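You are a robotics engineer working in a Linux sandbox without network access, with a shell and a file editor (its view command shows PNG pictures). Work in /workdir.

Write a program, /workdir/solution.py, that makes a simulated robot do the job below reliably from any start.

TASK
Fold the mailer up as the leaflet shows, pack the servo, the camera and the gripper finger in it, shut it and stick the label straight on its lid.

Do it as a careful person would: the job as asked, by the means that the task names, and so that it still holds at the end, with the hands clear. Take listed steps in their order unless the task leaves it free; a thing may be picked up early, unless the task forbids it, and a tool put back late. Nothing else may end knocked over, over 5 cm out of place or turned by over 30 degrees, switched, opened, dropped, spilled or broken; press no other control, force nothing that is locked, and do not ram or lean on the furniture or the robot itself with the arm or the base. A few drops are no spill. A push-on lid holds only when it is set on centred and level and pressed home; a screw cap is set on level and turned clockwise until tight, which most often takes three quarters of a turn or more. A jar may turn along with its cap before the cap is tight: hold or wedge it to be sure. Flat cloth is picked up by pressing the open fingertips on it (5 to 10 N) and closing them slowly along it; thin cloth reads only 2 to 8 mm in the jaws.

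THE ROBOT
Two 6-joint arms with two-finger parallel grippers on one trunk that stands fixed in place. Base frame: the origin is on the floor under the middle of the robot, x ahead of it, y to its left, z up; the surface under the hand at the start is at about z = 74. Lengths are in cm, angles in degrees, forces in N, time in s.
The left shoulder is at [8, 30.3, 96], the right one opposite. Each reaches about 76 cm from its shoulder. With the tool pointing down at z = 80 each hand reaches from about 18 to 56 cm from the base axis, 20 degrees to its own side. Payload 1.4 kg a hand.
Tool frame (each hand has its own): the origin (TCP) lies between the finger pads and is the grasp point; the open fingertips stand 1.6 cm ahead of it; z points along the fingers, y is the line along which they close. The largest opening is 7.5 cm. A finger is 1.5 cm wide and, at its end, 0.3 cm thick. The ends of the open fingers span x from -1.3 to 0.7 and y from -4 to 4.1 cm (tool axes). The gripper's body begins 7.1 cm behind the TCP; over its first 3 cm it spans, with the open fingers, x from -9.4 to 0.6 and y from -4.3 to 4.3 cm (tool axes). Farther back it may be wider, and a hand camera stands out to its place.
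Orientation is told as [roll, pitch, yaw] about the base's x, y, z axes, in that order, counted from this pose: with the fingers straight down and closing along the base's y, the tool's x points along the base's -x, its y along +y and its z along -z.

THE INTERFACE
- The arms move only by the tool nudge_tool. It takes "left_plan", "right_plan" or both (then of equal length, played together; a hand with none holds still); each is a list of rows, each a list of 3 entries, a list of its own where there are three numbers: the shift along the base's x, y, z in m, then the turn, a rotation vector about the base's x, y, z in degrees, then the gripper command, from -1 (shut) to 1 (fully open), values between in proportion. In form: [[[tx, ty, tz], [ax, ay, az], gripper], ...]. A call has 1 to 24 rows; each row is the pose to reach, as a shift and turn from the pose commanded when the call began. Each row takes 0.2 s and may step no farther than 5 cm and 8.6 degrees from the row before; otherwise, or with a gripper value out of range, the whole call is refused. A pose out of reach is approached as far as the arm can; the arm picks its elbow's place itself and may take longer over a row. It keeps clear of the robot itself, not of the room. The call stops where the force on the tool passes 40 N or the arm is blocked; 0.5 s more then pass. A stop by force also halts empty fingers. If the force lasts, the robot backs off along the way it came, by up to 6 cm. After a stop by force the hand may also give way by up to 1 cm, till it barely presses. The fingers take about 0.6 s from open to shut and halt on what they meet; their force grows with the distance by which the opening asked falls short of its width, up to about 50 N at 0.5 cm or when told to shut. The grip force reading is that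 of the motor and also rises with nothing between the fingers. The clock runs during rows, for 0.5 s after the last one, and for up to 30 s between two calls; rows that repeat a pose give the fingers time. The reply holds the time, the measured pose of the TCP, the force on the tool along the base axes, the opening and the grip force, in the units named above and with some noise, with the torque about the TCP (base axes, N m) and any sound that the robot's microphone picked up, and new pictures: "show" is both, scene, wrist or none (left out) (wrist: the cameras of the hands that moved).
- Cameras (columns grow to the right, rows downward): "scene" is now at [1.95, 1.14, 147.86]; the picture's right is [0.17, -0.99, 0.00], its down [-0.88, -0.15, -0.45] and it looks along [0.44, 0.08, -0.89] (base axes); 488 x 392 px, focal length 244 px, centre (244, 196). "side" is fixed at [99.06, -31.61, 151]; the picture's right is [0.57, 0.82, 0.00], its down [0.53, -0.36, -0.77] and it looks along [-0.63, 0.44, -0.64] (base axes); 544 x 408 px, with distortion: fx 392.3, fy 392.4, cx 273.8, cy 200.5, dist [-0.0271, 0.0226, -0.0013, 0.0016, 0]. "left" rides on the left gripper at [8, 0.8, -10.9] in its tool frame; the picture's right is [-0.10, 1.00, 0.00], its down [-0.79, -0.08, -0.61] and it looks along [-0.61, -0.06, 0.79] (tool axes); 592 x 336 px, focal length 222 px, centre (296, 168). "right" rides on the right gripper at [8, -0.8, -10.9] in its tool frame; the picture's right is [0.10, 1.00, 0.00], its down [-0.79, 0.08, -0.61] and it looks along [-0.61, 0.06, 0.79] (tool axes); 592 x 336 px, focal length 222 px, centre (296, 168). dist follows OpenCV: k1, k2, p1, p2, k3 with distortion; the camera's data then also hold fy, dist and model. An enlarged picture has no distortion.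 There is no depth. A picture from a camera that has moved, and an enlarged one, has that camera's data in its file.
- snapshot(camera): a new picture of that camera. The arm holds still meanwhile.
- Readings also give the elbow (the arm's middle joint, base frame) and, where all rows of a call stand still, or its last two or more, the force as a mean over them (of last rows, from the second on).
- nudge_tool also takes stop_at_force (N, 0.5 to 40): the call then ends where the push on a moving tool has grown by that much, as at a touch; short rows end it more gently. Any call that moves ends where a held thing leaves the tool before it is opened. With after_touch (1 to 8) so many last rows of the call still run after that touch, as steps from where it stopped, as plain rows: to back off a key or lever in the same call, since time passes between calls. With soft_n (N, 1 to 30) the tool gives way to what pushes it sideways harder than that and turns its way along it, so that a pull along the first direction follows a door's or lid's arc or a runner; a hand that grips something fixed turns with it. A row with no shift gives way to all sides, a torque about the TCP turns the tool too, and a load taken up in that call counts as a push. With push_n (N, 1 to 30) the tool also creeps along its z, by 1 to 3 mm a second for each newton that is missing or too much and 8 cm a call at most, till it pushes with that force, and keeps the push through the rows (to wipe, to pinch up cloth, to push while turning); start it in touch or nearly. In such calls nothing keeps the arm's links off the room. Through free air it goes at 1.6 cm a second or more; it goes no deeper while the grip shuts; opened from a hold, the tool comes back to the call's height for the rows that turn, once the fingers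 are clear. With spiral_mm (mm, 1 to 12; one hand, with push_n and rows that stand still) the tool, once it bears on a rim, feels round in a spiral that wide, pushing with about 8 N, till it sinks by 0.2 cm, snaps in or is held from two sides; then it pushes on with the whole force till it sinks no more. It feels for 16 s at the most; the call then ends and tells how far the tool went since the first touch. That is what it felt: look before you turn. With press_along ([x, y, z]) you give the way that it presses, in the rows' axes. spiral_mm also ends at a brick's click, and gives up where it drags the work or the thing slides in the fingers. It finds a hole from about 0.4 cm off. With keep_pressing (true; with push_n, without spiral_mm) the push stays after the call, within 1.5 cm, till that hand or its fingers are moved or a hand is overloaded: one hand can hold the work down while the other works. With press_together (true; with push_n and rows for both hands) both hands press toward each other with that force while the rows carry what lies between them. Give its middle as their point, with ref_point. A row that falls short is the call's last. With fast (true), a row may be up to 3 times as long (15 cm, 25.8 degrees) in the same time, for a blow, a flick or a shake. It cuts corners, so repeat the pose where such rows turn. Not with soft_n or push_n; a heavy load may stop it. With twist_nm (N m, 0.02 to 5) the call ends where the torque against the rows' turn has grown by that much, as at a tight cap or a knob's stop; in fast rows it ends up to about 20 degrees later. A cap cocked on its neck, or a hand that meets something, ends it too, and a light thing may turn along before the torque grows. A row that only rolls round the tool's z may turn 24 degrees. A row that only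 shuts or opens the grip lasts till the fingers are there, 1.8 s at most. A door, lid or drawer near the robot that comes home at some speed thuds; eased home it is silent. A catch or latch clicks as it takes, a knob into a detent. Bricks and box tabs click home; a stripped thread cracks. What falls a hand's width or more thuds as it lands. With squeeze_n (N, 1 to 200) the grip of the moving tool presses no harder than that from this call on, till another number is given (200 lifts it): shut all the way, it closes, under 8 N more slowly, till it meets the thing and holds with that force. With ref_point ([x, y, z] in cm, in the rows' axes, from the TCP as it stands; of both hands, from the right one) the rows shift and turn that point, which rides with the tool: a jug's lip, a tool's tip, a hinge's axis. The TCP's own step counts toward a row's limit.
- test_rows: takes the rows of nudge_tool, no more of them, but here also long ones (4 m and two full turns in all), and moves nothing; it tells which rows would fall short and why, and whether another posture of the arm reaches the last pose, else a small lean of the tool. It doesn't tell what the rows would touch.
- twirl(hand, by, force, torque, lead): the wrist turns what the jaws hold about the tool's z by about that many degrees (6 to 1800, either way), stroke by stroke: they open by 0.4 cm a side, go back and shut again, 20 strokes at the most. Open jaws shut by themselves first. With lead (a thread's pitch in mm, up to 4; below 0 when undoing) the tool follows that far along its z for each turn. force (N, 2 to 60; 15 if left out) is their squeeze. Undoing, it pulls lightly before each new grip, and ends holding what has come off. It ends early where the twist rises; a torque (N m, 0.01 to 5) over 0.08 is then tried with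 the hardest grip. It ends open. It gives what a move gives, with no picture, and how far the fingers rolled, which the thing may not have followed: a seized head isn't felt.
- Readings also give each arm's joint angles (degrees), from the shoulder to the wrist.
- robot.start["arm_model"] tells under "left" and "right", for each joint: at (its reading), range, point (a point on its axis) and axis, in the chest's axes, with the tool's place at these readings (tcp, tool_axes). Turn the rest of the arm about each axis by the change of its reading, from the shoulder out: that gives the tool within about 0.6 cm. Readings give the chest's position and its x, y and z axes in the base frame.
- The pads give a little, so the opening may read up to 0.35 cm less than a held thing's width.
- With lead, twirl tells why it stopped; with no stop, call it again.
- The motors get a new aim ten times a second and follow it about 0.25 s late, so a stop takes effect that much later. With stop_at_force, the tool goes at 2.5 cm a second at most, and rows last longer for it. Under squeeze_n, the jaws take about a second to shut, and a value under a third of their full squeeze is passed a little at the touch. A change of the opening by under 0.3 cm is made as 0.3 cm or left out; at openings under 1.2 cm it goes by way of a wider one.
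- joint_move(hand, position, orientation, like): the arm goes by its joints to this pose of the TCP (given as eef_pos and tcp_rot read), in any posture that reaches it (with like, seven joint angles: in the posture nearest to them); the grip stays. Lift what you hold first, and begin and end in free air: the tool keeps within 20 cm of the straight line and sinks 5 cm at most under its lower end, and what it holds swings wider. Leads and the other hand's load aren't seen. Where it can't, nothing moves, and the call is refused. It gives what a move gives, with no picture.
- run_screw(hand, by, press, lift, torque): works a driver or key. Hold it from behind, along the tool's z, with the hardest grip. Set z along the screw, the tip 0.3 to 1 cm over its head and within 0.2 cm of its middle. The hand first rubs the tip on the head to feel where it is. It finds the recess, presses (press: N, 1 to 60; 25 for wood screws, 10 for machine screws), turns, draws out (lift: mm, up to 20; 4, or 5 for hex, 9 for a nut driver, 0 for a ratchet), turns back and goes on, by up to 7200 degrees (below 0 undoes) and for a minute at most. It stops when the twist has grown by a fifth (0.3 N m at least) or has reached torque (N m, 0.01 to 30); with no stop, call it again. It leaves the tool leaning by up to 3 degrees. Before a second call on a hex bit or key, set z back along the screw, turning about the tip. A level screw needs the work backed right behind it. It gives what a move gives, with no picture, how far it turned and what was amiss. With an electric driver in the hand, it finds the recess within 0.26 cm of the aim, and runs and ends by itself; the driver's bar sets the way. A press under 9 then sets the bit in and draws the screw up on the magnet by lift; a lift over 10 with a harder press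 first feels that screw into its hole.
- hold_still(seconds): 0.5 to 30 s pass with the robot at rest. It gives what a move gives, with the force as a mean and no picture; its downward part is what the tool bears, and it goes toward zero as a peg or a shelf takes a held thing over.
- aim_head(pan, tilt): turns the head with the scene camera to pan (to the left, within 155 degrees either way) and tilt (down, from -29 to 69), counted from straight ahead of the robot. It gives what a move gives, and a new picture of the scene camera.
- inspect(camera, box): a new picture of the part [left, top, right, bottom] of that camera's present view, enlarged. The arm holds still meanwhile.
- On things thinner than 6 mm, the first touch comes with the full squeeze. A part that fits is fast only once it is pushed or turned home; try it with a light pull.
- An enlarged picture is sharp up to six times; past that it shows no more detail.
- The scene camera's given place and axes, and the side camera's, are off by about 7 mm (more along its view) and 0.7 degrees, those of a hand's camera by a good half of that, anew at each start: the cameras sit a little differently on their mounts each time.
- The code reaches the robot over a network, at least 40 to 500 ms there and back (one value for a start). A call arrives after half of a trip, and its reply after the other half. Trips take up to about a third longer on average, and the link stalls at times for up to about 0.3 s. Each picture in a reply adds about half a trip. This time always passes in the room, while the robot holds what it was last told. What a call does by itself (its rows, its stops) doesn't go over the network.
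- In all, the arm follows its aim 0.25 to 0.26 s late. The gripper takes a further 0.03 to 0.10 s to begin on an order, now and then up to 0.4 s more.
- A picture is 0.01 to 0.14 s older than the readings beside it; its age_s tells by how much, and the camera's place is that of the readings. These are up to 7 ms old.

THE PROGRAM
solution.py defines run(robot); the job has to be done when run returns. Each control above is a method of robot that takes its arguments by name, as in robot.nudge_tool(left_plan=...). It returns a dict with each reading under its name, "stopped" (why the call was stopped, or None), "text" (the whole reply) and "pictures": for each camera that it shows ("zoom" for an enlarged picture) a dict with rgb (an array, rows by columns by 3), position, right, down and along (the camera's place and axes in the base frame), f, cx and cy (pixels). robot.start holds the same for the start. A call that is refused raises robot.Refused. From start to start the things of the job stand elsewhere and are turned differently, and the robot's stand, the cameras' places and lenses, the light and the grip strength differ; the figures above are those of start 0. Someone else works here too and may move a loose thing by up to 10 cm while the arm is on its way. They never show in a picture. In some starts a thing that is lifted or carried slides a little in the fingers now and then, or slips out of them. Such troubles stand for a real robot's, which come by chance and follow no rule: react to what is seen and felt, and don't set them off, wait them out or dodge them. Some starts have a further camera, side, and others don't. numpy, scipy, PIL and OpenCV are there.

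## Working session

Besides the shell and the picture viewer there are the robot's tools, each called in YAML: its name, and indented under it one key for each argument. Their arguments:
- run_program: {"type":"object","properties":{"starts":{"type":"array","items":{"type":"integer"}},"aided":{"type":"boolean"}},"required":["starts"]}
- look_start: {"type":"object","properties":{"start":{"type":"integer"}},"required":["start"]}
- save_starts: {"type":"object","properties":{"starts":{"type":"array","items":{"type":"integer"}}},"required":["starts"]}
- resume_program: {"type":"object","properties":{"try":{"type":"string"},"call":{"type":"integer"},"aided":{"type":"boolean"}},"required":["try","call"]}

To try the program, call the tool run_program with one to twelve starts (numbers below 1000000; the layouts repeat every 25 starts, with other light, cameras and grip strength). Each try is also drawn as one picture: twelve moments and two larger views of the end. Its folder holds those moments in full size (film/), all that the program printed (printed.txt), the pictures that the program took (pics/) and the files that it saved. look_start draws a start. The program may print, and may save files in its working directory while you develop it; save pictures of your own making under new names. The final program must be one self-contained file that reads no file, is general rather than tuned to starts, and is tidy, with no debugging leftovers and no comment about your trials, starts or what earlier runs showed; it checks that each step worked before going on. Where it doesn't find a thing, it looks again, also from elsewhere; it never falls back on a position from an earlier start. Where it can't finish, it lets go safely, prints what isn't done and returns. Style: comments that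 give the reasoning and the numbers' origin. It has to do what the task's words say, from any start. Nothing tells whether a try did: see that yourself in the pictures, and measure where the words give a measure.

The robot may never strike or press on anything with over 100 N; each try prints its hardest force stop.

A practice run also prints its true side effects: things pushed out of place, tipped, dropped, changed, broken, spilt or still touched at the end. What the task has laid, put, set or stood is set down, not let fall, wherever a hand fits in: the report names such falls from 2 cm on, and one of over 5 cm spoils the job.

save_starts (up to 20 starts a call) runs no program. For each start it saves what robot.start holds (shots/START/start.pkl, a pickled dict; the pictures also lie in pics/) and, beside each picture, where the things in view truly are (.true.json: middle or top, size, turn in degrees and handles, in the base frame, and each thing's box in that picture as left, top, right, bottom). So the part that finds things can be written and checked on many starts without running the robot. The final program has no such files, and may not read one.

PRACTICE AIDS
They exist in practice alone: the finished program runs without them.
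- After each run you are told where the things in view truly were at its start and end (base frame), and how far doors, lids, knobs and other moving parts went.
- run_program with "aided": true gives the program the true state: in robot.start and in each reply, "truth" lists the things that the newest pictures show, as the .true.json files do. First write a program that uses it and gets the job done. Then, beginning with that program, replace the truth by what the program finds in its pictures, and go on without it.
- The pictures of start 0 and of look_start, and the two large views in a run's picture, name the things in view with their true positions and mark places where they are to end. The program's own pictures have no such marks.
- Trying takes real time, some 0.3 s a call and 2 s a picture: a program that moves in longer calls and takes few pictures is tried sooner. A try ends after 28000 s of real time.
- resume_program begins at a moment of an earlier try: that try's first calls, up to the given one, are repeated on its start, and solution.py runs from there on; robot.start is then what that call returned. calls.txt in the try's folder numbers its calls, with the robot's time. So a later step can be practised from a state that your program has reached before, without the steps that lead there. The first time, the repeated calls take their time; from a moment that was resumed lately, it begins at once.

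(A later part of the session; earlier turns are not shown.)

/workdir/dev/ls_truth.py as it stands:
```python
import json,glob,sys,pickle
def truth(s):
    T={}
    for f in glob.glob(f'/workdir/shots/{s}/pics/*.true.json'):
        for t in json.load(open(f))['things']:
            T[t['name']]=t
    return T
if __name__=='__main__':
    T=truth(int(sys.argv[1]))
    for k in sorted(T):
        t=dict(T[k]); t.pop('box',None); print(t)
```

View /workdir/dev/sheet_a.png

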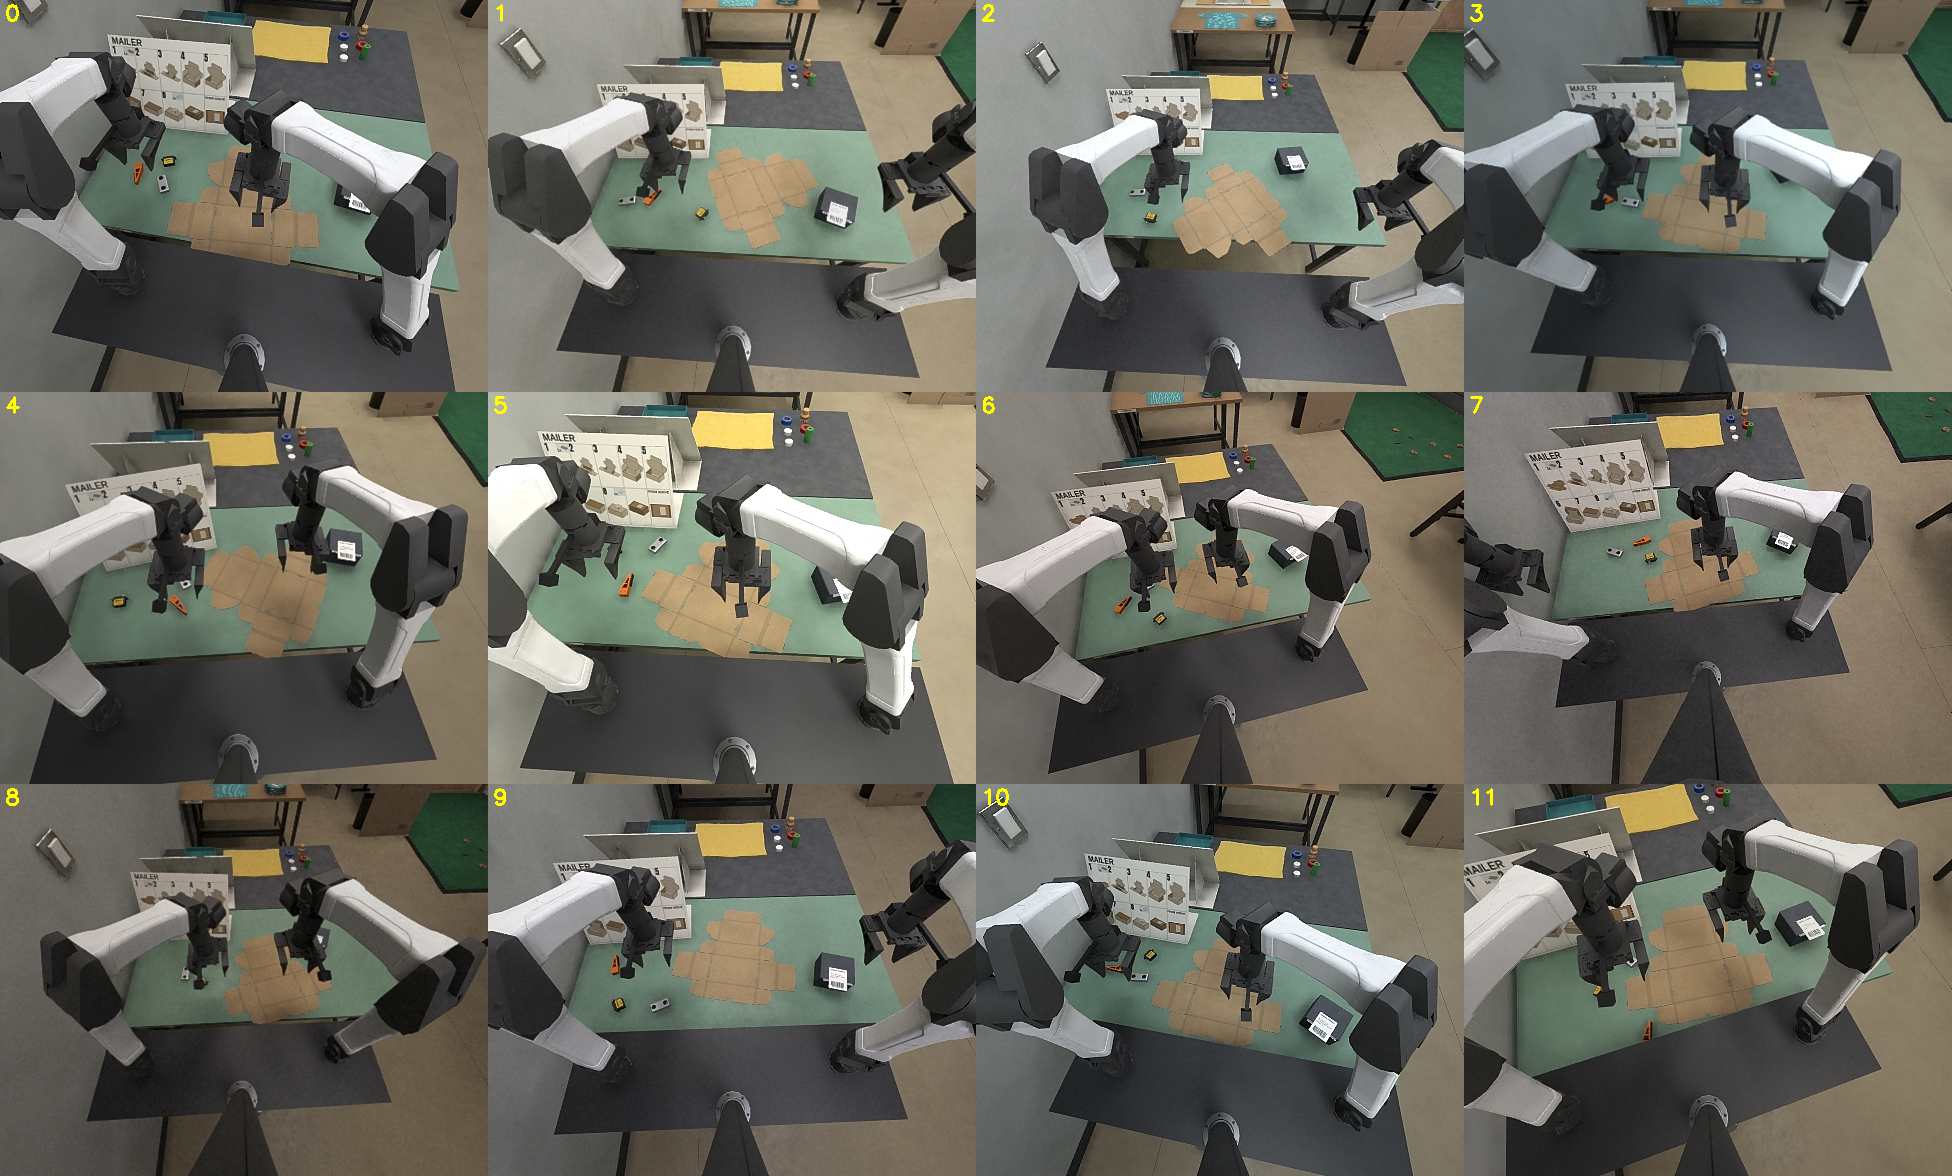

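View /workdir/dev/sheet_b.png

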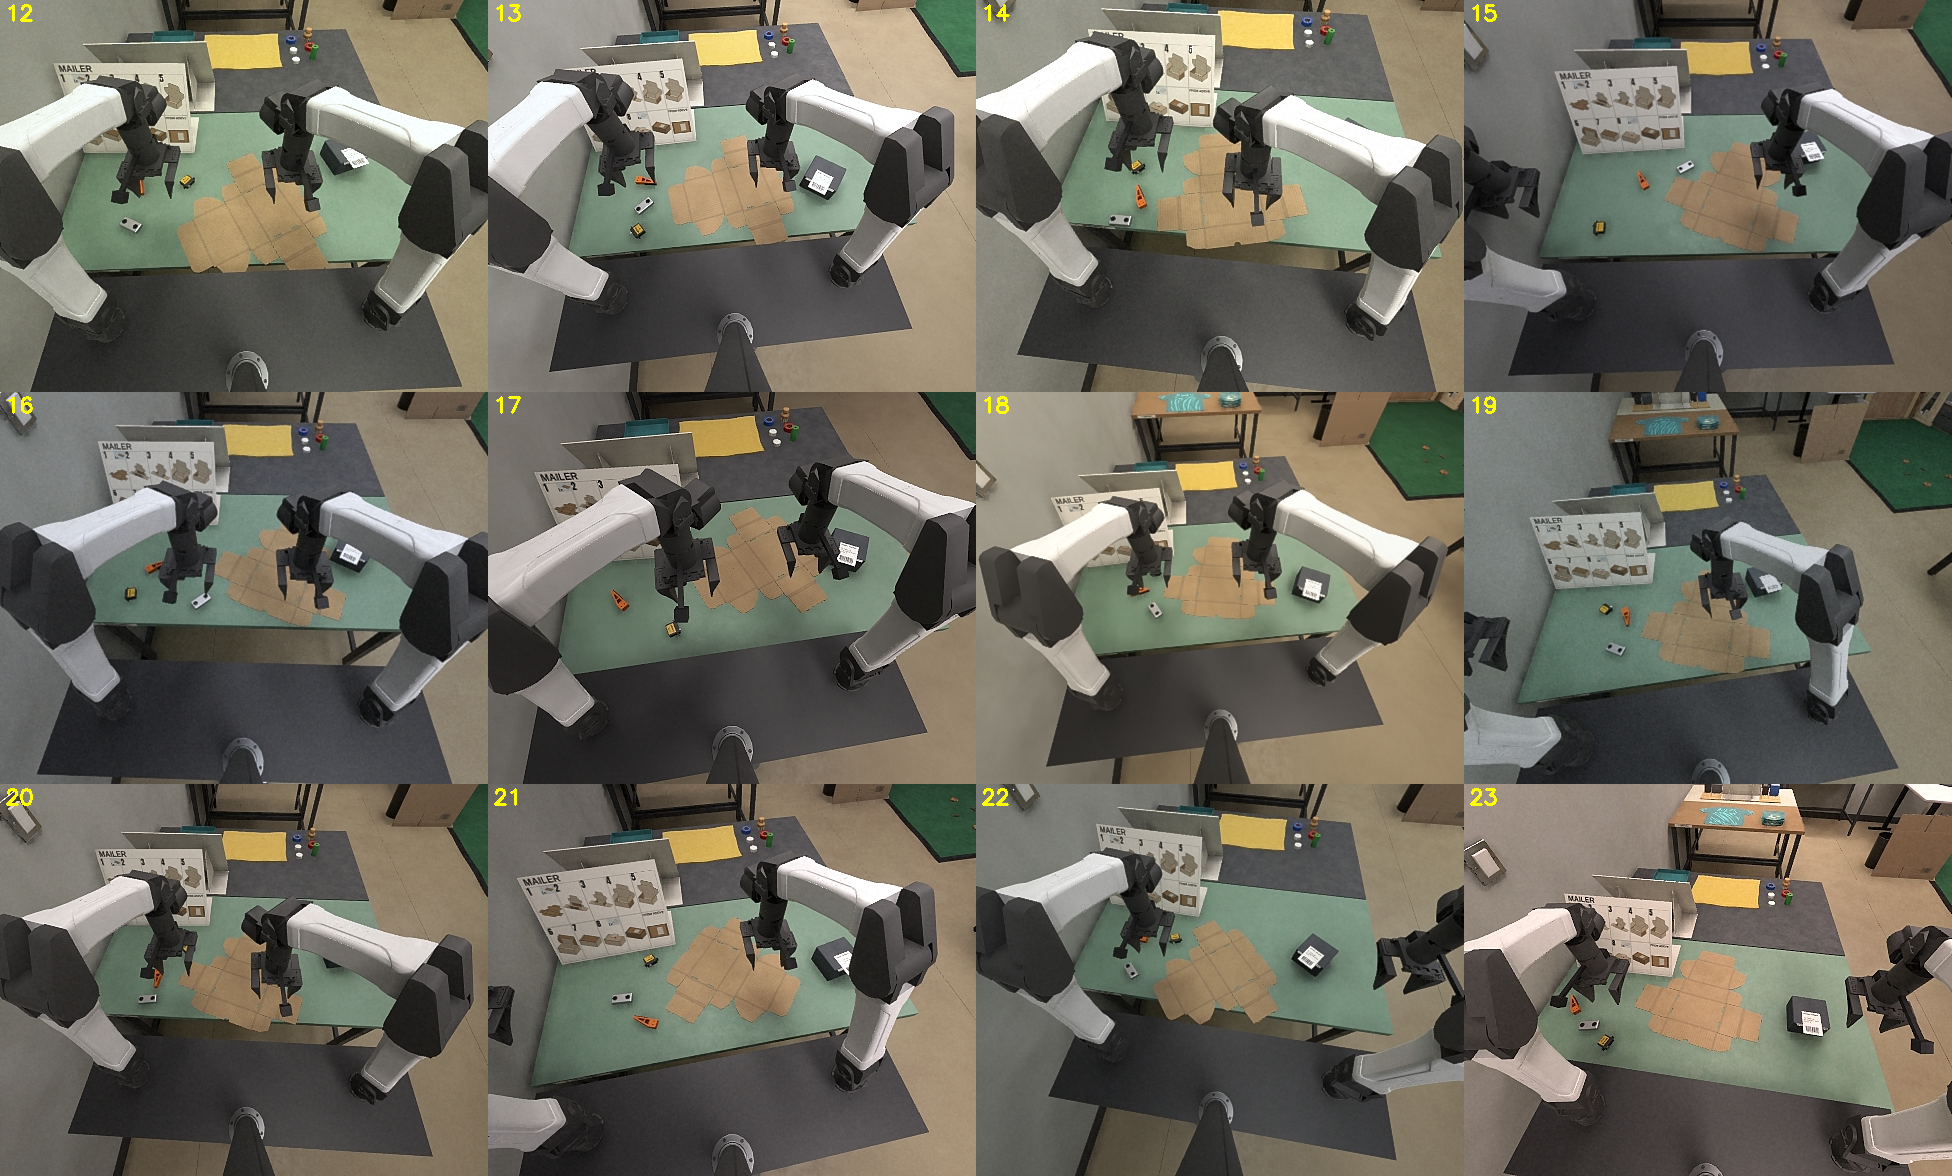

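```bash
cd /workdir; cat > solution.py <<'E'
import numpy as np, cv2
def sv(name,p):
    cv2.imwrite(name+'.png',p['rgb'][:,:,::-1])
def run(robot):
    print([a for a in dir(robot) if not a.startswith('_')])
    print(robot.start['head pan, tilt'])
    r=robot.start
    print(r['text'])
    rows=[[[0,-0.03*i,0.01*i],[0,0,0],1] for i in range(1,9)]
    r=robot.nudge_tool(right_plan=rows,show='both')
    print(r['text']); print(r.keys())
    for n,b in [('leaf',[85,65,225,185]),('leaf1',[85,75,155,135]),('leaf2',[145,70,215,130]),('leaf3',[90,120,160,180]),('leaf4',[150,115,220,175]),('blank',[170,140,340,280])]:
        r=robot.inspect(camera='scene',box=b)
        p=r['pictures']['zoom']; sv(n,p); print(n,p['rgb'].shape,{k:v for k,v in p.items() if k!='rgb'})
    print(r['text'])
    for t in r.get('truth',[]): print(t)
E
```

```text
(no output)
```

run_program:
  starts: [15]
  aided: true

```text
start 15: the program ran to its end; ended at 3 s after 7 calls; force stops 0; side effects: none; picture: runs/003_start15/film.png
truly, at the start (base frame, cm): mailer middle [37.6, -10.2, 74.1], turned -112.0 degrees; servo middle [30.5, 35.8, 74.9], turned 7.0 degrees; mailer inside top [38.0, -10.3, 74.3], turned -112.0 degrees; camera middle [55.5, 6.6, 74.9], turned 122.0 degrees; gripper finger middle [49.5, 23.2, 74.9], turned 36.0 degrees; label middle [57.3, -42.2, 81.5], turned -78.0 degrees; mailer right outer wall middle [32.7, -22.5, 74.1], turned to 0.0 degrees (shut 90.0, open 0.0); mailer right wall top middle [31.3, -26.0, 74.1], turned to 0.0 degrees (shut 90.0, open 0.0); mailer right back ear middle [41.8, -25.1, 74.1], turned to 0.0 degrees (shut 90.0, open 0.0); mailer right front ear middle [24.3, -18.1, 74.1], turned to -0.0 degrees (shut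 90.0, open 0.0); mailer right inner wall middle [30.0, -29.4, 74.1], turned to 0.0 degrees (shut 90.0, open 0.0); mailer back wall middle [46.5, -13.7, 74.1], turned to -0.0 degrees (shut 90.0, open 0.0); mailer front wall middle [28.7, -6.7, 74.1], turned to 0.0 degrees (shut 90.0, open 0.0); mailer right lid wing middle [51.1, -27.7, 74.1], turned to 0.0 degrees (shut 90.0, open 0.0); mailer lid middle [55.2, -17.2, 74.1], turned to -0.0 degrees (shut 90.0, open 0.0); mailer left outer wall middle [42.5, 2.1, 74.1], turned to 0.0 degrees (shut 90.0, open 0.0)
truly, at the end (base frame, cm): mailer middle [37.6, -10.2, 74.1], turned -112.0 degrees; servo middle [30.5, 35.8, 74.9], turned 7.0 degrees; mailer inside top [38.0, -10.3, 74.3], turned -112.0 degrees; camera middle [55.5, 6.6, 74.9], turned 122.0 degrees; gripper finger middle [49.5, 23.2, 74.9], turned 36.0 degrees; label middle [57.3, -42.2, 81.5], turned -78.0 degrees; mailer right inner wall middle [30.0, -29.4, 74.1], turned to 0.0 degrees (shut 90.0, open 0.0); mailer right wall top middle [31.3, -26.0, 74.1], turned to 0.0 degrees (shut 90.0, open 0.0); mailer right back ear middle [41.8, -25.1, 74.1], turned to 0.0 degrees (shut 90.0, open 0.0); mailer right outer wall middle [32.7, -22.5, 74.1], turned to 0.0 degrees (shut 90.0, open 0.0); mailer right lid wing middle [51.1, -27.7, 74.1], turned to 0.0 degrees (shut 90.0, open 0.0); mailer right front ear middle [24.3, -18.1, 74.1], turned to -0.0 degrees (shut 90.0, open 0.0); label feeder middle [61.5, -41.3, 77.7], turned -78.0 degrees; mailer back wall middle [46.5, -13.7, 74.1], turned to -0.0 degrees (shut 90.0, open 0.0); light switch rocker middle [60.0, 53.4, 119.3], turned to 7.0 degrees (shut -7.0, open 7.0); mailer lid middle [55.2, -17.2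, 74.1], turned to -0.0 degrees (shut 90.0, open 0.0)
truly, parts that move: mailer right outer wall turns from 90 (shut) to 0 (open) degrees: 0 at the start, 0 to 0 on the way, 0 at the end; mailer right wall top turns from 90 (shut) to 0 (open) degrees: 0 at the start, 0 to 0 on the way, 0 at the end; mailer right back ear turns from 90 (shut) to 0 (open) degrees: 0 at the start, 0 to 0 on the way, 0 at the end; mailer right front ear turns from 90 (shut) to 0 (open) degrees: -0 at the start, -0 to -0 on the way, -0 at the end; mailer right inner wall turns from 90 (shut) to 0 (open) degrees: 0 at the start, 0 to 0 on the way, 0 at the end; mailer back wall turns from 90 (shut) to 0 (open) degrees: -0 at the start, -0 to -0 on the way, -0 at the end; mailer front wall turns from 90 (shut) to 0 (open) degrees: 0 at the start, 0 to 0 on the way, 0 at the end; mailer right lid wing turns from 90 (shut) to 0 (open) degrees: 0 at the start, 0 to 0 on the way, 0 at the end
: 'servo', 'centre': [30.5, 35.8, 74.9], 'size': [5.4, 4.2, 1.8], 'yaw': 7.0, 'tilt': 0, 'foot_top_z': [74.0, 75.8]}
{'name': 'mailer inside', 'top': [38.0, -10.3, 74.3], 'size': [15.2, 9.6], 'yaw': -112.0}
{'name': 'camera', 'centre': [55.5, 6.6, 74.9], 'size': [6.8, 3.4, 1.8], 'yaw': 122.0, 'tilt': 0, 'foot_top_z': [74.0, 75.8]}
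{'name': 'gripper finger', 'centre': [49.5, 23.2, 74.9], 'size': [8.0, 2.9, 1.8], 'yaw': 36.0, 'tilt': 0, 'foot_top_z': [74.0, 75.8]}
{'name': 'label', 'centre': [57.3, -42.2, 81.5], 'size': [6.0, 8.0, 0.0], 'yaw': -78.0, 'tilt': 0, 'foot_top_z': [81.5, 81.6]}
{'name': 'mailer right inner wall', 'centre': [30.0, -29.4, 74.1], 'handles': [[29.0, -31.8, 74.1]], 'moves': 'turns', 'axis': [-0.93, 0.37, 0.0], 'pivot': [31.2, -26.3, 74.1], 'now': 0.0, 'shut_open': [90.0, 0.0]}
{'name': 'mailer right wall top', 'centre': [31.3, -26.0, 74.1], 'moves': 'turns', 'axis': [-0.93, 0.37, 0.0], 'pivot': [31.5, -25.7, 74.1], 'now': 0.0, 'shut_open': [90.0, 0.0]}
{'name': 'mailer right back ear', 'centre': [41.8, -25.1, 74.1], 'handles': [[40.7, -26.9, 74.1]], 'moves': 'turns', 'axis': [-0.93, 0.37, 0.0], 'pivot': [43.0, -22.6, 74.1], 'now': 0.0, 'shut_open': [90.0, 0.0]}
{'name': 'mailer right outer wall', 'centre': [32.7, -22.5, 74.1], 'moves': 'turns', 'axis': [-0.93, 0.37, 0.0], 'pivot': [34.0, -19.3, 74.1], 'now': 0.0, 'shut_open': [90.0, 0.0]}
{'name': 'mailer right lid wing', 'centre': [51.1, -27.7, 74.1], 'handles': [[51.3, -30.5, 74.1]], 'moves': 'turns', 'axis': [-0.93, 0.37, 0.0], 'pivot': [51.8, -25.2, 74.1], 'now': 0.0, 'shut_open': [90.0, 0.0]}
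{'name': 'mailer right front ear', 'centre': [24.3, -18.1, 74.1], 'handles': [[23.9, -20.3, 74.1]], 'moves': 'turns', 'axis': [-0.93, 0.37, 0.0], 'pivot': [25.1, -15.5, 74.1], 'now': -0.0, 'shut_open': [90.0, 0.0]}
{'name': 'label feeder', 'centre': [61.5, -41.3, 77.7], 'size': [12.0, 11.8, 7.5], 'yaw': -78.0, 'tilt': 0, 'foot_top_z': [74.0, 81.5]}
{'name': 'mailer back wall', 'centre': [46.5, -13.7, 74.1], 'moves': 'turns', 'axis': [-0.37, -0.93, 0.0], 'pivot': [43.3, -12.5, 74.1], 'now': -0.0, 'shut_open': [90.0, 0.0]}
{'name': 'light switch rocker', 'centre': [60.0, 53.4, 119.3], 'handles': [[60.0, 53.5, 117.3]], 'moves': 'turns', 'axis': [1.0, 0.0, 0.0], 'pivot': [60.0, 53.6, 119.3], 'now': 7.0, 'shut_open': [-7.0, 7.0]}
{'name': 'mailer lid', 'centre': [55.2, -17.2, 74.1], 'moves': 'turns', 'axis': [-0.37, -0.93, 0.0], 'pivot': [49.6, -15.0, 74.1], 'now': -0.0, 'shut_open': [90.0, 0.0]}
```

```bash
cd /workdir; ls -R runs; cat runs/003_start15/printed.txt | cut -c1-600 | head -80; cat runs/003_start15/calls.txt
```

```text
runs:
003_start15

runs/003_start15:
blank.png
calls.txt
film
film.png
leaf.png
leaf1.png
leaf2.png
leaf3.png
leaf4.png
pics
printed.txt
solution.py

runs/003_start15/film:
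00_0s.png
01_0s.png
02_0s.png
03_2s.png
04_2s.png
05_2s.png
06_2s.png
07_2s.png
08_2s.png
09_3s.png
10_3s.png
11_3s.png

runs/003_start15/pics:
000_left.json
000_left.png
000_right.json
000_right.png
000_scene.json
000_scene.png
000_side.json
000_side.png
001_right.json
001_right.png
001_scene.json
001_scene.png
002_zoom.json
002_zoom.png
003_zoom.json
003_zoom.png
004_zoom.json
004_zoom.png
005_zoom.json
005_zoom.png
006_zoom.json
006_zoom.png
007_zoom.json
007_zoom.png
['Refused', 'start']
[-1.8, 61.3]
t: 0.0
left_eef_pos: [26.71, 45.76, 95.56]
left_tcp_rot: [0.6, 0.1, 0.3]
left_ft_force: [0.2, -0.6, -0.7]
left_wrist_torque: [0.01, 0.0, 0.01]
left_finger_gap: 7.5
left_grip_force: 0.1
left_joint angles: [-31.9, 5.3, 0.0, 104.6, 69.8, 90.6, -31.6]
left_elbow: [9.79, 32.28, 122.28]
right_eef_pos: [34.23, -19.61, 95.58]
right_tcp_rot: [0.4, 0.0, -0.1]
right_ft_force: [-0.8, -0.3, 0.6]
right_wrist_torque: [0.0, 0.0, -0.03]
right_finger_gap: 7.5
right_grip_force: 0.1
right_joint angles: [17.5, 15.5, 0.0, 92.4, 72.0, 89.6, 17.6]
right_elbow: [14.6, -27.29, 121.4]
chest position: [0.01, -0.01, 96.01]
chest axes: [[1.0, -0.0004, 0.0], [0.0004, 1.0, 0.0], [0.0, 0.0, 1.0]]
head pan, tilt: [-1.8, 61.3]
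t: 2.0
left_eef_pos: [26.7, 45.76, 95.56]
left_tcp_rot: [0.7, 0.1, 0.3]
left_ft_force: [0.7, 0.5, -0.2]
left_wrist_torque: [0.0, -0.01, 0.02]
left_finger_gap: 7.5
left_grip_force: 0.0
left_joint angles: [-31.8, 5.3, 0.0, 104.6, 69.8, 90.6, -31.6]
left_elbow: [9.79, 32.28, 122.28]
right_eef_pos: [34.04, -39.89, 102.45]
right_tcp_rot: [-0.1, 0.0, -0.2]
right_ft_force: [-2.9, 0.2, -1.5]
right_wrist_torque: [-0.02, 0.0, -0.01]
right_finger_gap: 7.5
right_grip_force: 0.0
right_joint angles: [-16.9, 15.8, 0.0, 76.3, 87.8, 90.1, -16.7]
right_elbow: [14.79, -32.69, 121.41]
right hand out of reach, approached as far as the arm can: row 7 (row 7: joint 4 at its end (1 is at the shoulder); short by 0.9 cm and 0.0 degrees)
right joints allow a turn about the tool's z of: [140.0, -100.0]
chest position: [0.01, -0.01, 96.01]
chest axes: [[1.0, 0.0, 0.0], [0.0, 1.0, 0.0], [0.0, 0.0, 1.0]]
head pan, tilt: [-1.8, 61.3]
dict_keys(['stopped', 'text', 't', 'left_eef_pos', 'left_tcp_rot', 'left_ft_force', 'left_wrist_torque', 'left_finger_gap', 'left_grip_force', 'left_joint angles', 'left_elbow', 'right_eef_pos', 'right_tcp_rot', 'right_ft_force', 'right_wrist_torque', 'right_finger_gap', 'right_grip_force', 'right_joint angles', 'right_elbow', 'right hand out of reach, approached as far as the arm can', "right joints allow a turn about the tool's z of", 'chest position', 'chest axes', 'head pan, tilt', 'truth', 'pictures'])
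leaf (392, 488, 3) {'position': array([  2.31,  -0.21, 148.1 ]), 'right': array([-0.0309, -0.9995,  0.    ]), 'down': array([-0.8764,  0.0271, -0.4809]), 'along': array([ 0.4806, -0.0149, -0.8768]), 'f': 738.5, 'cx': 534.7, 'cy': 427.9, 'age_s': 0.042}
leaf1 (392, 488, 3) {'position': array([  2.31,  -0.21, 148.1 ]), 'right': array([-0.0309, -0.9995,  0.    ]), 'down': array([-0.8764,  0.0271, -0.4809]), 'along': array([ 0.4806, -0.0149, -0.8768]), 'f': 1476.9, 'cx': 1054.1, 'cy': 790.5, 'age_s': 0.042}
leaf2 (392, 488, 3) {'position': array([  2.31,  -0.21, 148.1 ]), 'right': array([-0.0309, -0.9995,  0.    ]), 'down': array([-0.8764,  0.0271, -0.4809]), 'along': array([ 0.4806, -0.0149, -0.8768]), 'f': 1476.9, 'cx': 662.1, 'cy': 823.2, 'age_s': 0.042}
leaf3 (392, 488, 3) {'position': array([  2.31,  -0.21, 148.1 ]), 'right': array([-0.0309, -0.9995,  0.    ]), 'down': array([-0.8764,  0.0271, -0.4809]), 'along': array([ 0.4806, -0.0149, -0.8768]), 'f': 1476.9, 'cx': 1021.5, 'cy': 496.5, 'age_s': 0.052}
leaf4 (392, 488, 3) {'position': array([  2.31,  -0.21, 148.1 ]), 'right': array([-0.0309, -0.9995,  0.    ]), 'down': array([-0.8764,  0.0271, -0.4809]), 'along': array([ 0.4806, -0.0148, -0.8768]), 'f': 1476.9, 'cx': 629.5, 'cy': 529.2, 'age_s': 0.053}
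blank (392, 488, 3) {'position': array([  2.31,  -0.21, 148.1 ]), 'right': array([-0.0309, -0.9995,  0.    ]), 'down': array([-0.8764,  0.0271, -0.4809]), 'along': array([ 0.4806, -0.0148, -0.8768]), 'f': 633.0, 'cx': 213.2, 'cy': 156.8, 'age_s': 0.04}
2.80 times; it has an f, cx and cy of its own
{'name': 'mailer', 'centre': [37.6, -10.2, 74.1], 'size': [19.6, 12.3, 0.3], 'yaw': -112.0, 'tilt': 0, 'foot_top_z': [74.0, 74.3]}
{'name': 'servo', 'centre': [30.5, 35.8, 74.9], 'size': [5.4, 4.2, 1.8], 'yaw': 7.0, 'tilt': 0, 'foot_top_z': [74.0, 75.8]}
{'name': 'mailer inside', 'top': [38.0, -10.3, 74.3], 'size': [15.2, 9.6], 'yaw': -112.0}
{'name': 'camera', 'centre': [55.5, 6.6, 74.9], 'size': [6.8, 3.4, 1.8], 'yaw': 122.0, 'tilt': 0, 'foot_top_z': [74.0, 75.8]}
{'name': 'gripper finger', 'centre': [49.5, 23.2, 74.9], 'size': [8.0, 2.9, 1.8], 'yaw': 36.0, 'tilt': 0, 'foot_top_z': [74.0, 75.8]}
{'name': 'label', 'centre': [57.3, -42.2, 81.5], 'size': [6.0, 8.0, 0.0], 'yaw': -78.0, 'tilt': 0, 'foot_top_z': [81.5, 81.6]}
{'name': 'mailer right inner wall', 'centre': [30.0, -29.4, 74.1], 'handles': [[29.0, -31.8, 74.1]], 'moves': 'turns', 'axis': [-0.93, 0.37, 0.0], 'pivot': [31.2, -26.3, 74.1], 'now': 0.0, 'shut_open': [90.0, 0.0]}
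{'name': 'mailer right wall top', 'centre': [31.3, -26.0, 74.1], 'moves': 'turns', 'axis': [-0.93, 0.37, 0.0], 'pivot': [31.5, -25.7, 74.1], 'now': 0.0, 'shut_open': [90.0, 0.0]}
{'name': 'mailer right back ear', 'centre': [41.8, -25.1, 74.1], 'handles': [[40.7, -26.9, 74.1]], 'moves': 'turns', 'axis': [-0.93, 0.37, 0.0], 'pivot': [43.0, -22.6, 74.1], 'now': 0.0, 'shut_open': [90.0, 0.0]}
{'name': 'mailer right outer wall', 'centre': [32.7, -22.5, 74.1], 'moves': 'turns', 'axis': [-0.93, 0.37, 0.0], 'pivot': [34.0, -19.3, 74.1], 'now': 0.0, 'shut_open': [90.0, 0.0]}
{'name': 'mailer right lid wing', 'centre': [51.1, -27.7, 74.1], 'handles': [[51.3, -30.5, 74.1]], 'moves': 'turns', 'axis': [-0.93, 0.37, 0.0], 'pivot': [51.8, -25.2, 74.1], 'now': 0.0, 'shut_open': [90.0, 0.0]}
{'name': 'mailer right front ear', 'centre': [24.3, -18.1, 74.1], 'handles': [[23.9, -20.3, 74.1]], 'moves': 'turns', 'axis': [-0.93, 0.37, 0.0], 'pivot': [25.1, -15.5, 74.1], 'now': -0.0, 'shut_open': [90.0, 0.0]}
{'name': 'label feeder', 'centre': [61.5, -41.3, 77.7], 'size': [12.0, 11.8, 7.5], 'yaw': -78.0, 'tilt': 0, 'foot_top_z': [74.0, 81.5]}
{'name': 'mailer back wall', 'centre': [46.5, -13.7, 74.1], 'moves': 'turns', 'axis': [-0.37, -0.93, 0.0], 'pivot': [43.3, -12.5, 74.1], 'now': -0.0, 'shut_open': [90.0, 0.0]}
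{'name': 'light switch rocker', 'centre': [60.0, 53.4, 119.3], 'handles': [[60.0, 53.5, 117.3]], 'moves': 'turns', 'axis': [1.0, 0.0, 0.0], 'pivot': [60.0, 53.6, 119.3], 'now': 7.0, 'shut_open': [-7.0, 7.0]}
{'name': 'mailer lid', 'centre': [55.2, -17.2, 74.1], 'moves': 'turns', 'axis': [-0.37, -0.93, 0.0], 'pivot': [49.6, -15.0, 74.1], 'now': -0.0, 'shut_open': [90.0, 0.0]}
1 2.0 s nudge_tool
2 2.1 s inspect
3 2.2 s inspect
4 2.3 s inspect
5 2.4 s inspect
6 2.5 s inspect
7 2.6 s inspect
```

View /workdir/runs/003_start15/leaf.png

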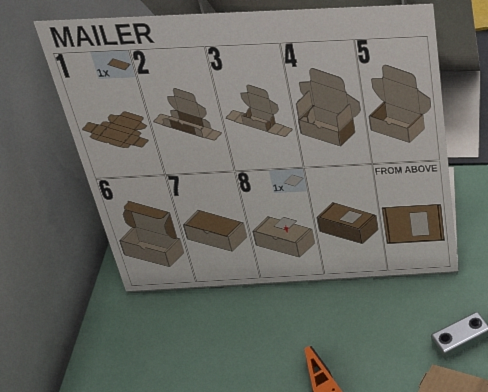

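View /workdir/runs/003_start15/blank.png

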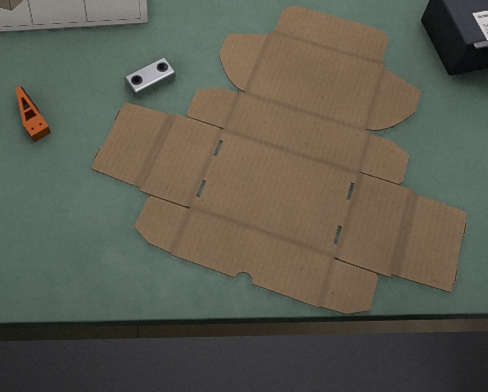

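```bash
cd /workdir/runs/003_start15; python3 - <<'E'
import cv2,numpy as np
ims=[cv2.resize(cv2.imread(f'leaf{i}.png'),None,fx=2,fy=2,interpolation=cv2.INTER_CUBIC) for i in (1,2,3,4)]
im=np.vstack([np.hstack(ims[:2]),np.hstack(ims[2:])])
cv2.imwrite('/workdir/dev/leaf.png',np.clip(im*1.6,0,255).astype(np.uint8))
E
```

```text
(no output)
```

View /workdir/dev/leaf.png

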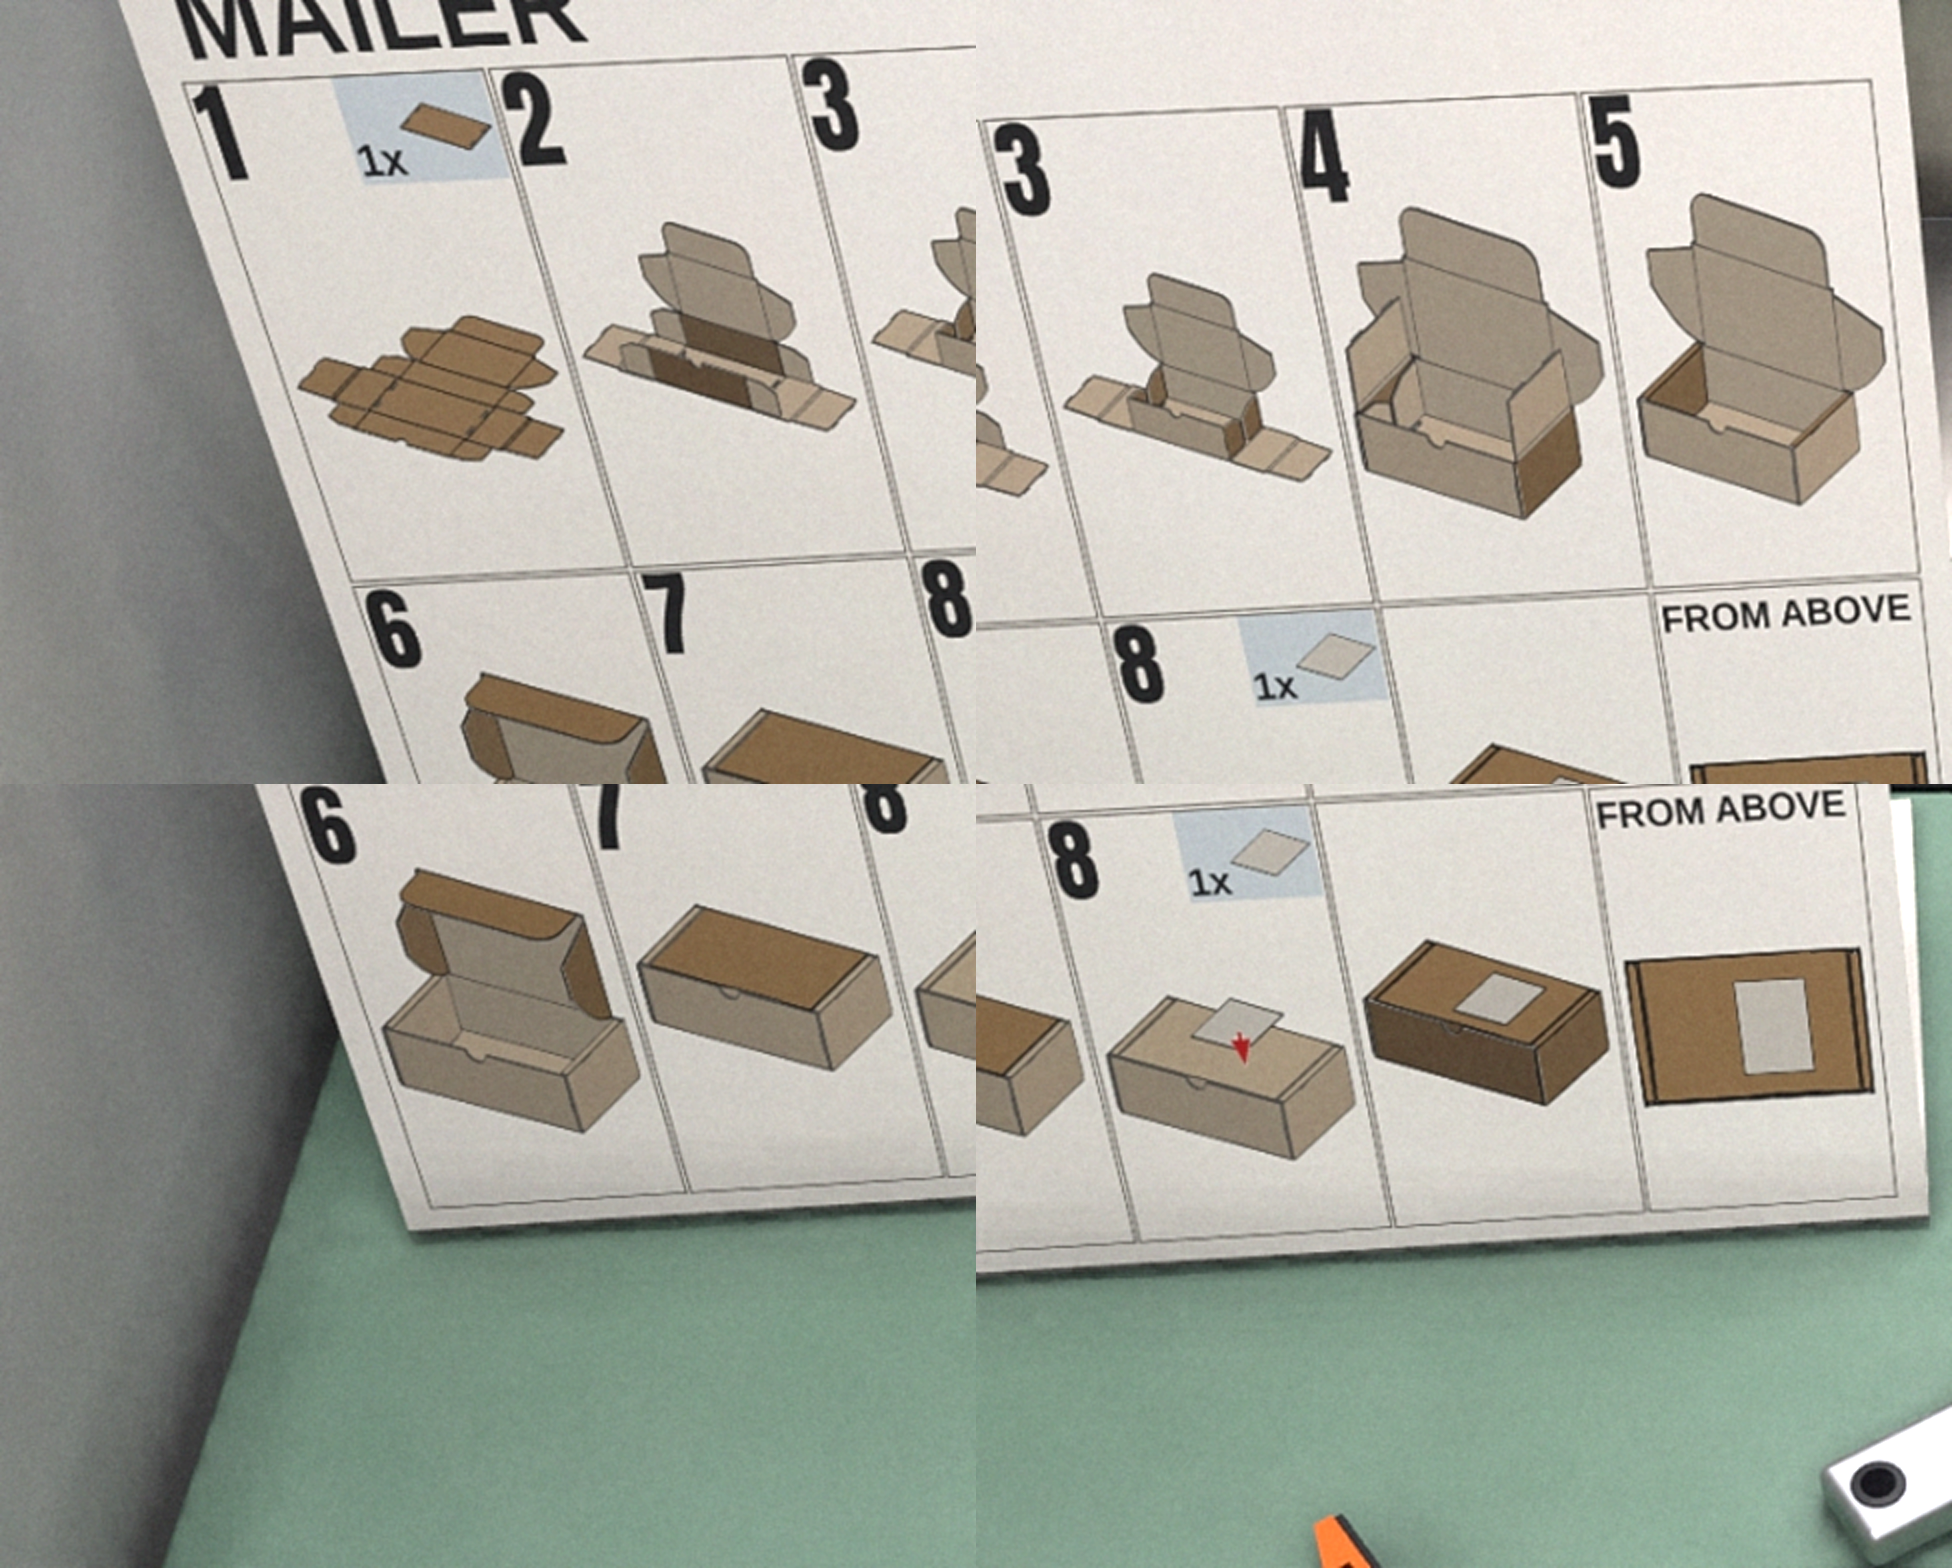

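View /workdir/runs/003_start15/film.png

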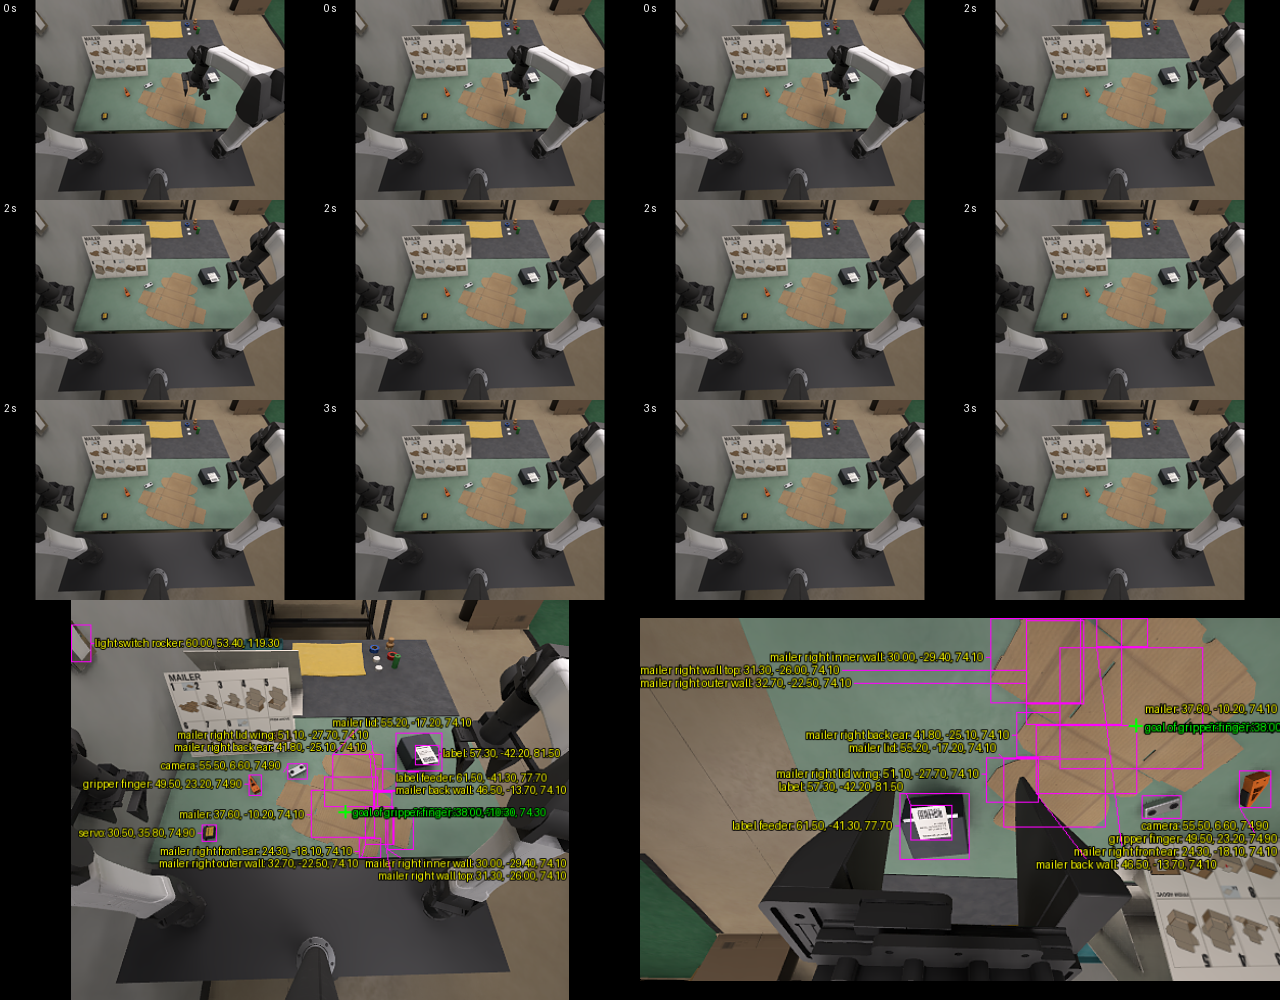

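```bash
cd /workdir; python3 - <<'E'
import sys; sys.path.insert(0,'/workdir/dev')
from ls_truth import *
import numpy as np
acc={}
for s in range(25):
    T=truth(s)
    c=np.array(T['mailer']['centre']); yaw=np.radians(T['mailer']['yaw'])
    # refine yaw from symmetric parts
    num=0;den=0
    R=lambda a:np.array([[np.cos(a),-np.sin(a)],[np.sin(a),np.cos(a)]])
    for k,t in T.items():
        if k.startswith('mailer ') and 'pivot' in t:
            for key in ('centre','pivot'):
                p=R(-yaw)@(np.array(t[key][:2])-c[:2])
                if any(w in k for w in ('outer','inner','top')): num+=p[1]*p[0]; den+=p[0]**2
                if k in('mailer front wall','mailer back wall','mailer lid','mailer tuck flap'): num+=-p[0]*p[1]; den+=p[1]**2
    yaw+=num/den
    for k,t in T.items():
        if k.startswith('mailer ') and 'pivot' in t:
            for key in ('centre','pivot','handles'):
                if key in t:
                    q=t[key] if key!='handles' else t[key][0]
                    acc.setdefault((k,key),[]).append(R(-yaw)@(np.array(q[:2])-c[:2]))
    if 'leaflet' in T: print(s,T['leaflet'])
    if 'label feeder' in T and 'label' in T:
        f=T['label feeder']; a=np.radians(f['yaw']); print(s,'label in feeder',(R(-a)@(np.array(T['label']['centre'][:2])-f['centre'][:2])).round(2),f['size'])
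for k in sorted(acc): print(k,len(acc[k]),np.mean(acc[k],0).round(2),np.std(acc[k],0).round(2))
E
```

```text
1 label in feeder [ 0.03 -4.27] [12.0, 11.8, 7.5]
9 label in feeder [-0.   -4.24] [12.0, 11.8, 7.5]
22 label in feeder [-0.05 -4.36] [12.0, 11.8, 7.5]
23 {'name': 'leaflet', 'centre': [66.3, 44.8, 87.3], 'size': [42.0, 19.3, 26.5], 'yaw': -89.0, 'tilt': 0, 'foot_top_z': [74.0, 100.5], 'box': [258, 197, 522, 336]}
23 label in feeder [ 0.05 -4.3 ] [12.0, 11.8, 7.5]
('mailer back wall', 'centre') 17 [0.01 9.58] [0.04 0.04]
('mailer back wall', 'pivot') 17 [-0.    6.16] [0.04 0.04]
('mailer front wall', 'centre') 22 [ 0.   -9.52] [0.04 0.03]
('mailer front wall', 'pivot') 22 [-0.   -6.14] [0.04 0.05]
('mailer left back ear', 'centre') 14 [-12.25   9.44] [0.04 0.04]
('mailer left back ear', 'handles') 14 [-14.45   9.03] [0.03 0.03]
('mailer left back ear', 'pivot') 14 [-9.49  9.62] [0.03 0.03]
('mailer left front ear', 'centre') 21 [-12.25  -9.41] [0.04 0.05]
('mailer left front ear', 'handles') 21 [-14.45  -9.02] [0.04 0.04]
('mailer left front ear', 'pivot') 21 [-9.48 -9.63] [0.04 0.04]
('mailer left inner wall', 'centre') 17 [-20.67  -0.  ] [0.04 0.03]
('mailer left inner wall', 'handles') 17 [-2.323e+01  1.000e-02] [0.03 0.03]
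('mailer left inner wall', 'pivot') 17 [-17.3    0.02] [0.03 0.03]
('mailer left lid wing', 'centre') 7 [-11.26  19.02] [0.05 0.04]
('mailer left lid wing', 'handles') 7 [-13.81  20.25] [0.03 0.05]
('mailer left lid wing', 'pivot') 7 [-8.71 18.79] [0.03 0.03]
('mailer left outer wall', 'centre') 21 [-1.325e+01  1.000e-02] [0.04 0.02]
('mailer left outer wall', 'pivot') 21 [-9.83  0.01] [0.04 0.04]
('mailer left wall top', 'centre') 20 [-16.98  -0.  ] [0.04 0.03]
('mailer left wall top', 'pivot') 20 [-1.663e+01  1.000e-02] [0.04 0.03]
('mailer lid', 'centre') 7 [-1.000e-02  1.895e+01] [0.03 0.03]
('mailer lid', 'pivot') 7 [1.000e-02 1.295e+01] [0.03 0.03]
('mailer right back ear', 'centre') 14 [12.25  9.42] [0.04 0.04]
('mailer right back ear', 'handles') 14 [14.44  9.03] [0.04 0.04]
('mailer right back ear', 'pivot') 14 [9.49 9.63] [0.04 0.03]
('mailer right front ear', 'centre') 17 [12.26 -9.42] [0.03 0.04]
('mailer right front ear', 'handles') 17 [14.45 -9.  ] [0.04 0.04]
('mailer right front ear', 'pivot') 17 [ 9.49 -9.61] [0.04 0.05]
('mailer right inner wall', 'centre') 16 [20.66  0.  ] [0.03 0.03]
('mailer right inner wall', 'handles') 16 [2.325e+01 2.000e-02] [0.04 0.03]
('mailer right inner wall', 'pivot') 16 [1.732e+01 1.000e-02] [0.04 0.02]
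('mailer right lid wing', 'centre') 8 [11.26 19.02] [0.02 0.04]
('mailer right lid wing', 'handles') 8 [13.81 20.25] [0.05 0.03]
('mailer right lid wing', 'pivot') 8 [ 8.72 18.78] [0.03 0.03]
('mailer right outer wall', 'centre') 19 [1.325e+01 1.000e-02] [0.04 0.05]
('mailer right outer wall', 'pivot') 19 [9.83 0.01] [0.03 0.04]
('mailer right wall top', 'centre') 19 [16.98  0.  ] [0.04 0.03]
('mailer right wall top', 'pivot') 19 [16.64  0.  ] [0.04 0.03]
('mailer tuck flap', 'centre') 6 [-0.   27.96] [0.02 0.04]
('mailer tuck flap', 'handles') 6 [-2.000e-02  3.023e+01] [0.05 0.05]
('mailer tuck flap', 'pivot') 6 [1.000e-02 2.489e+01] [0.03 0.03]
```

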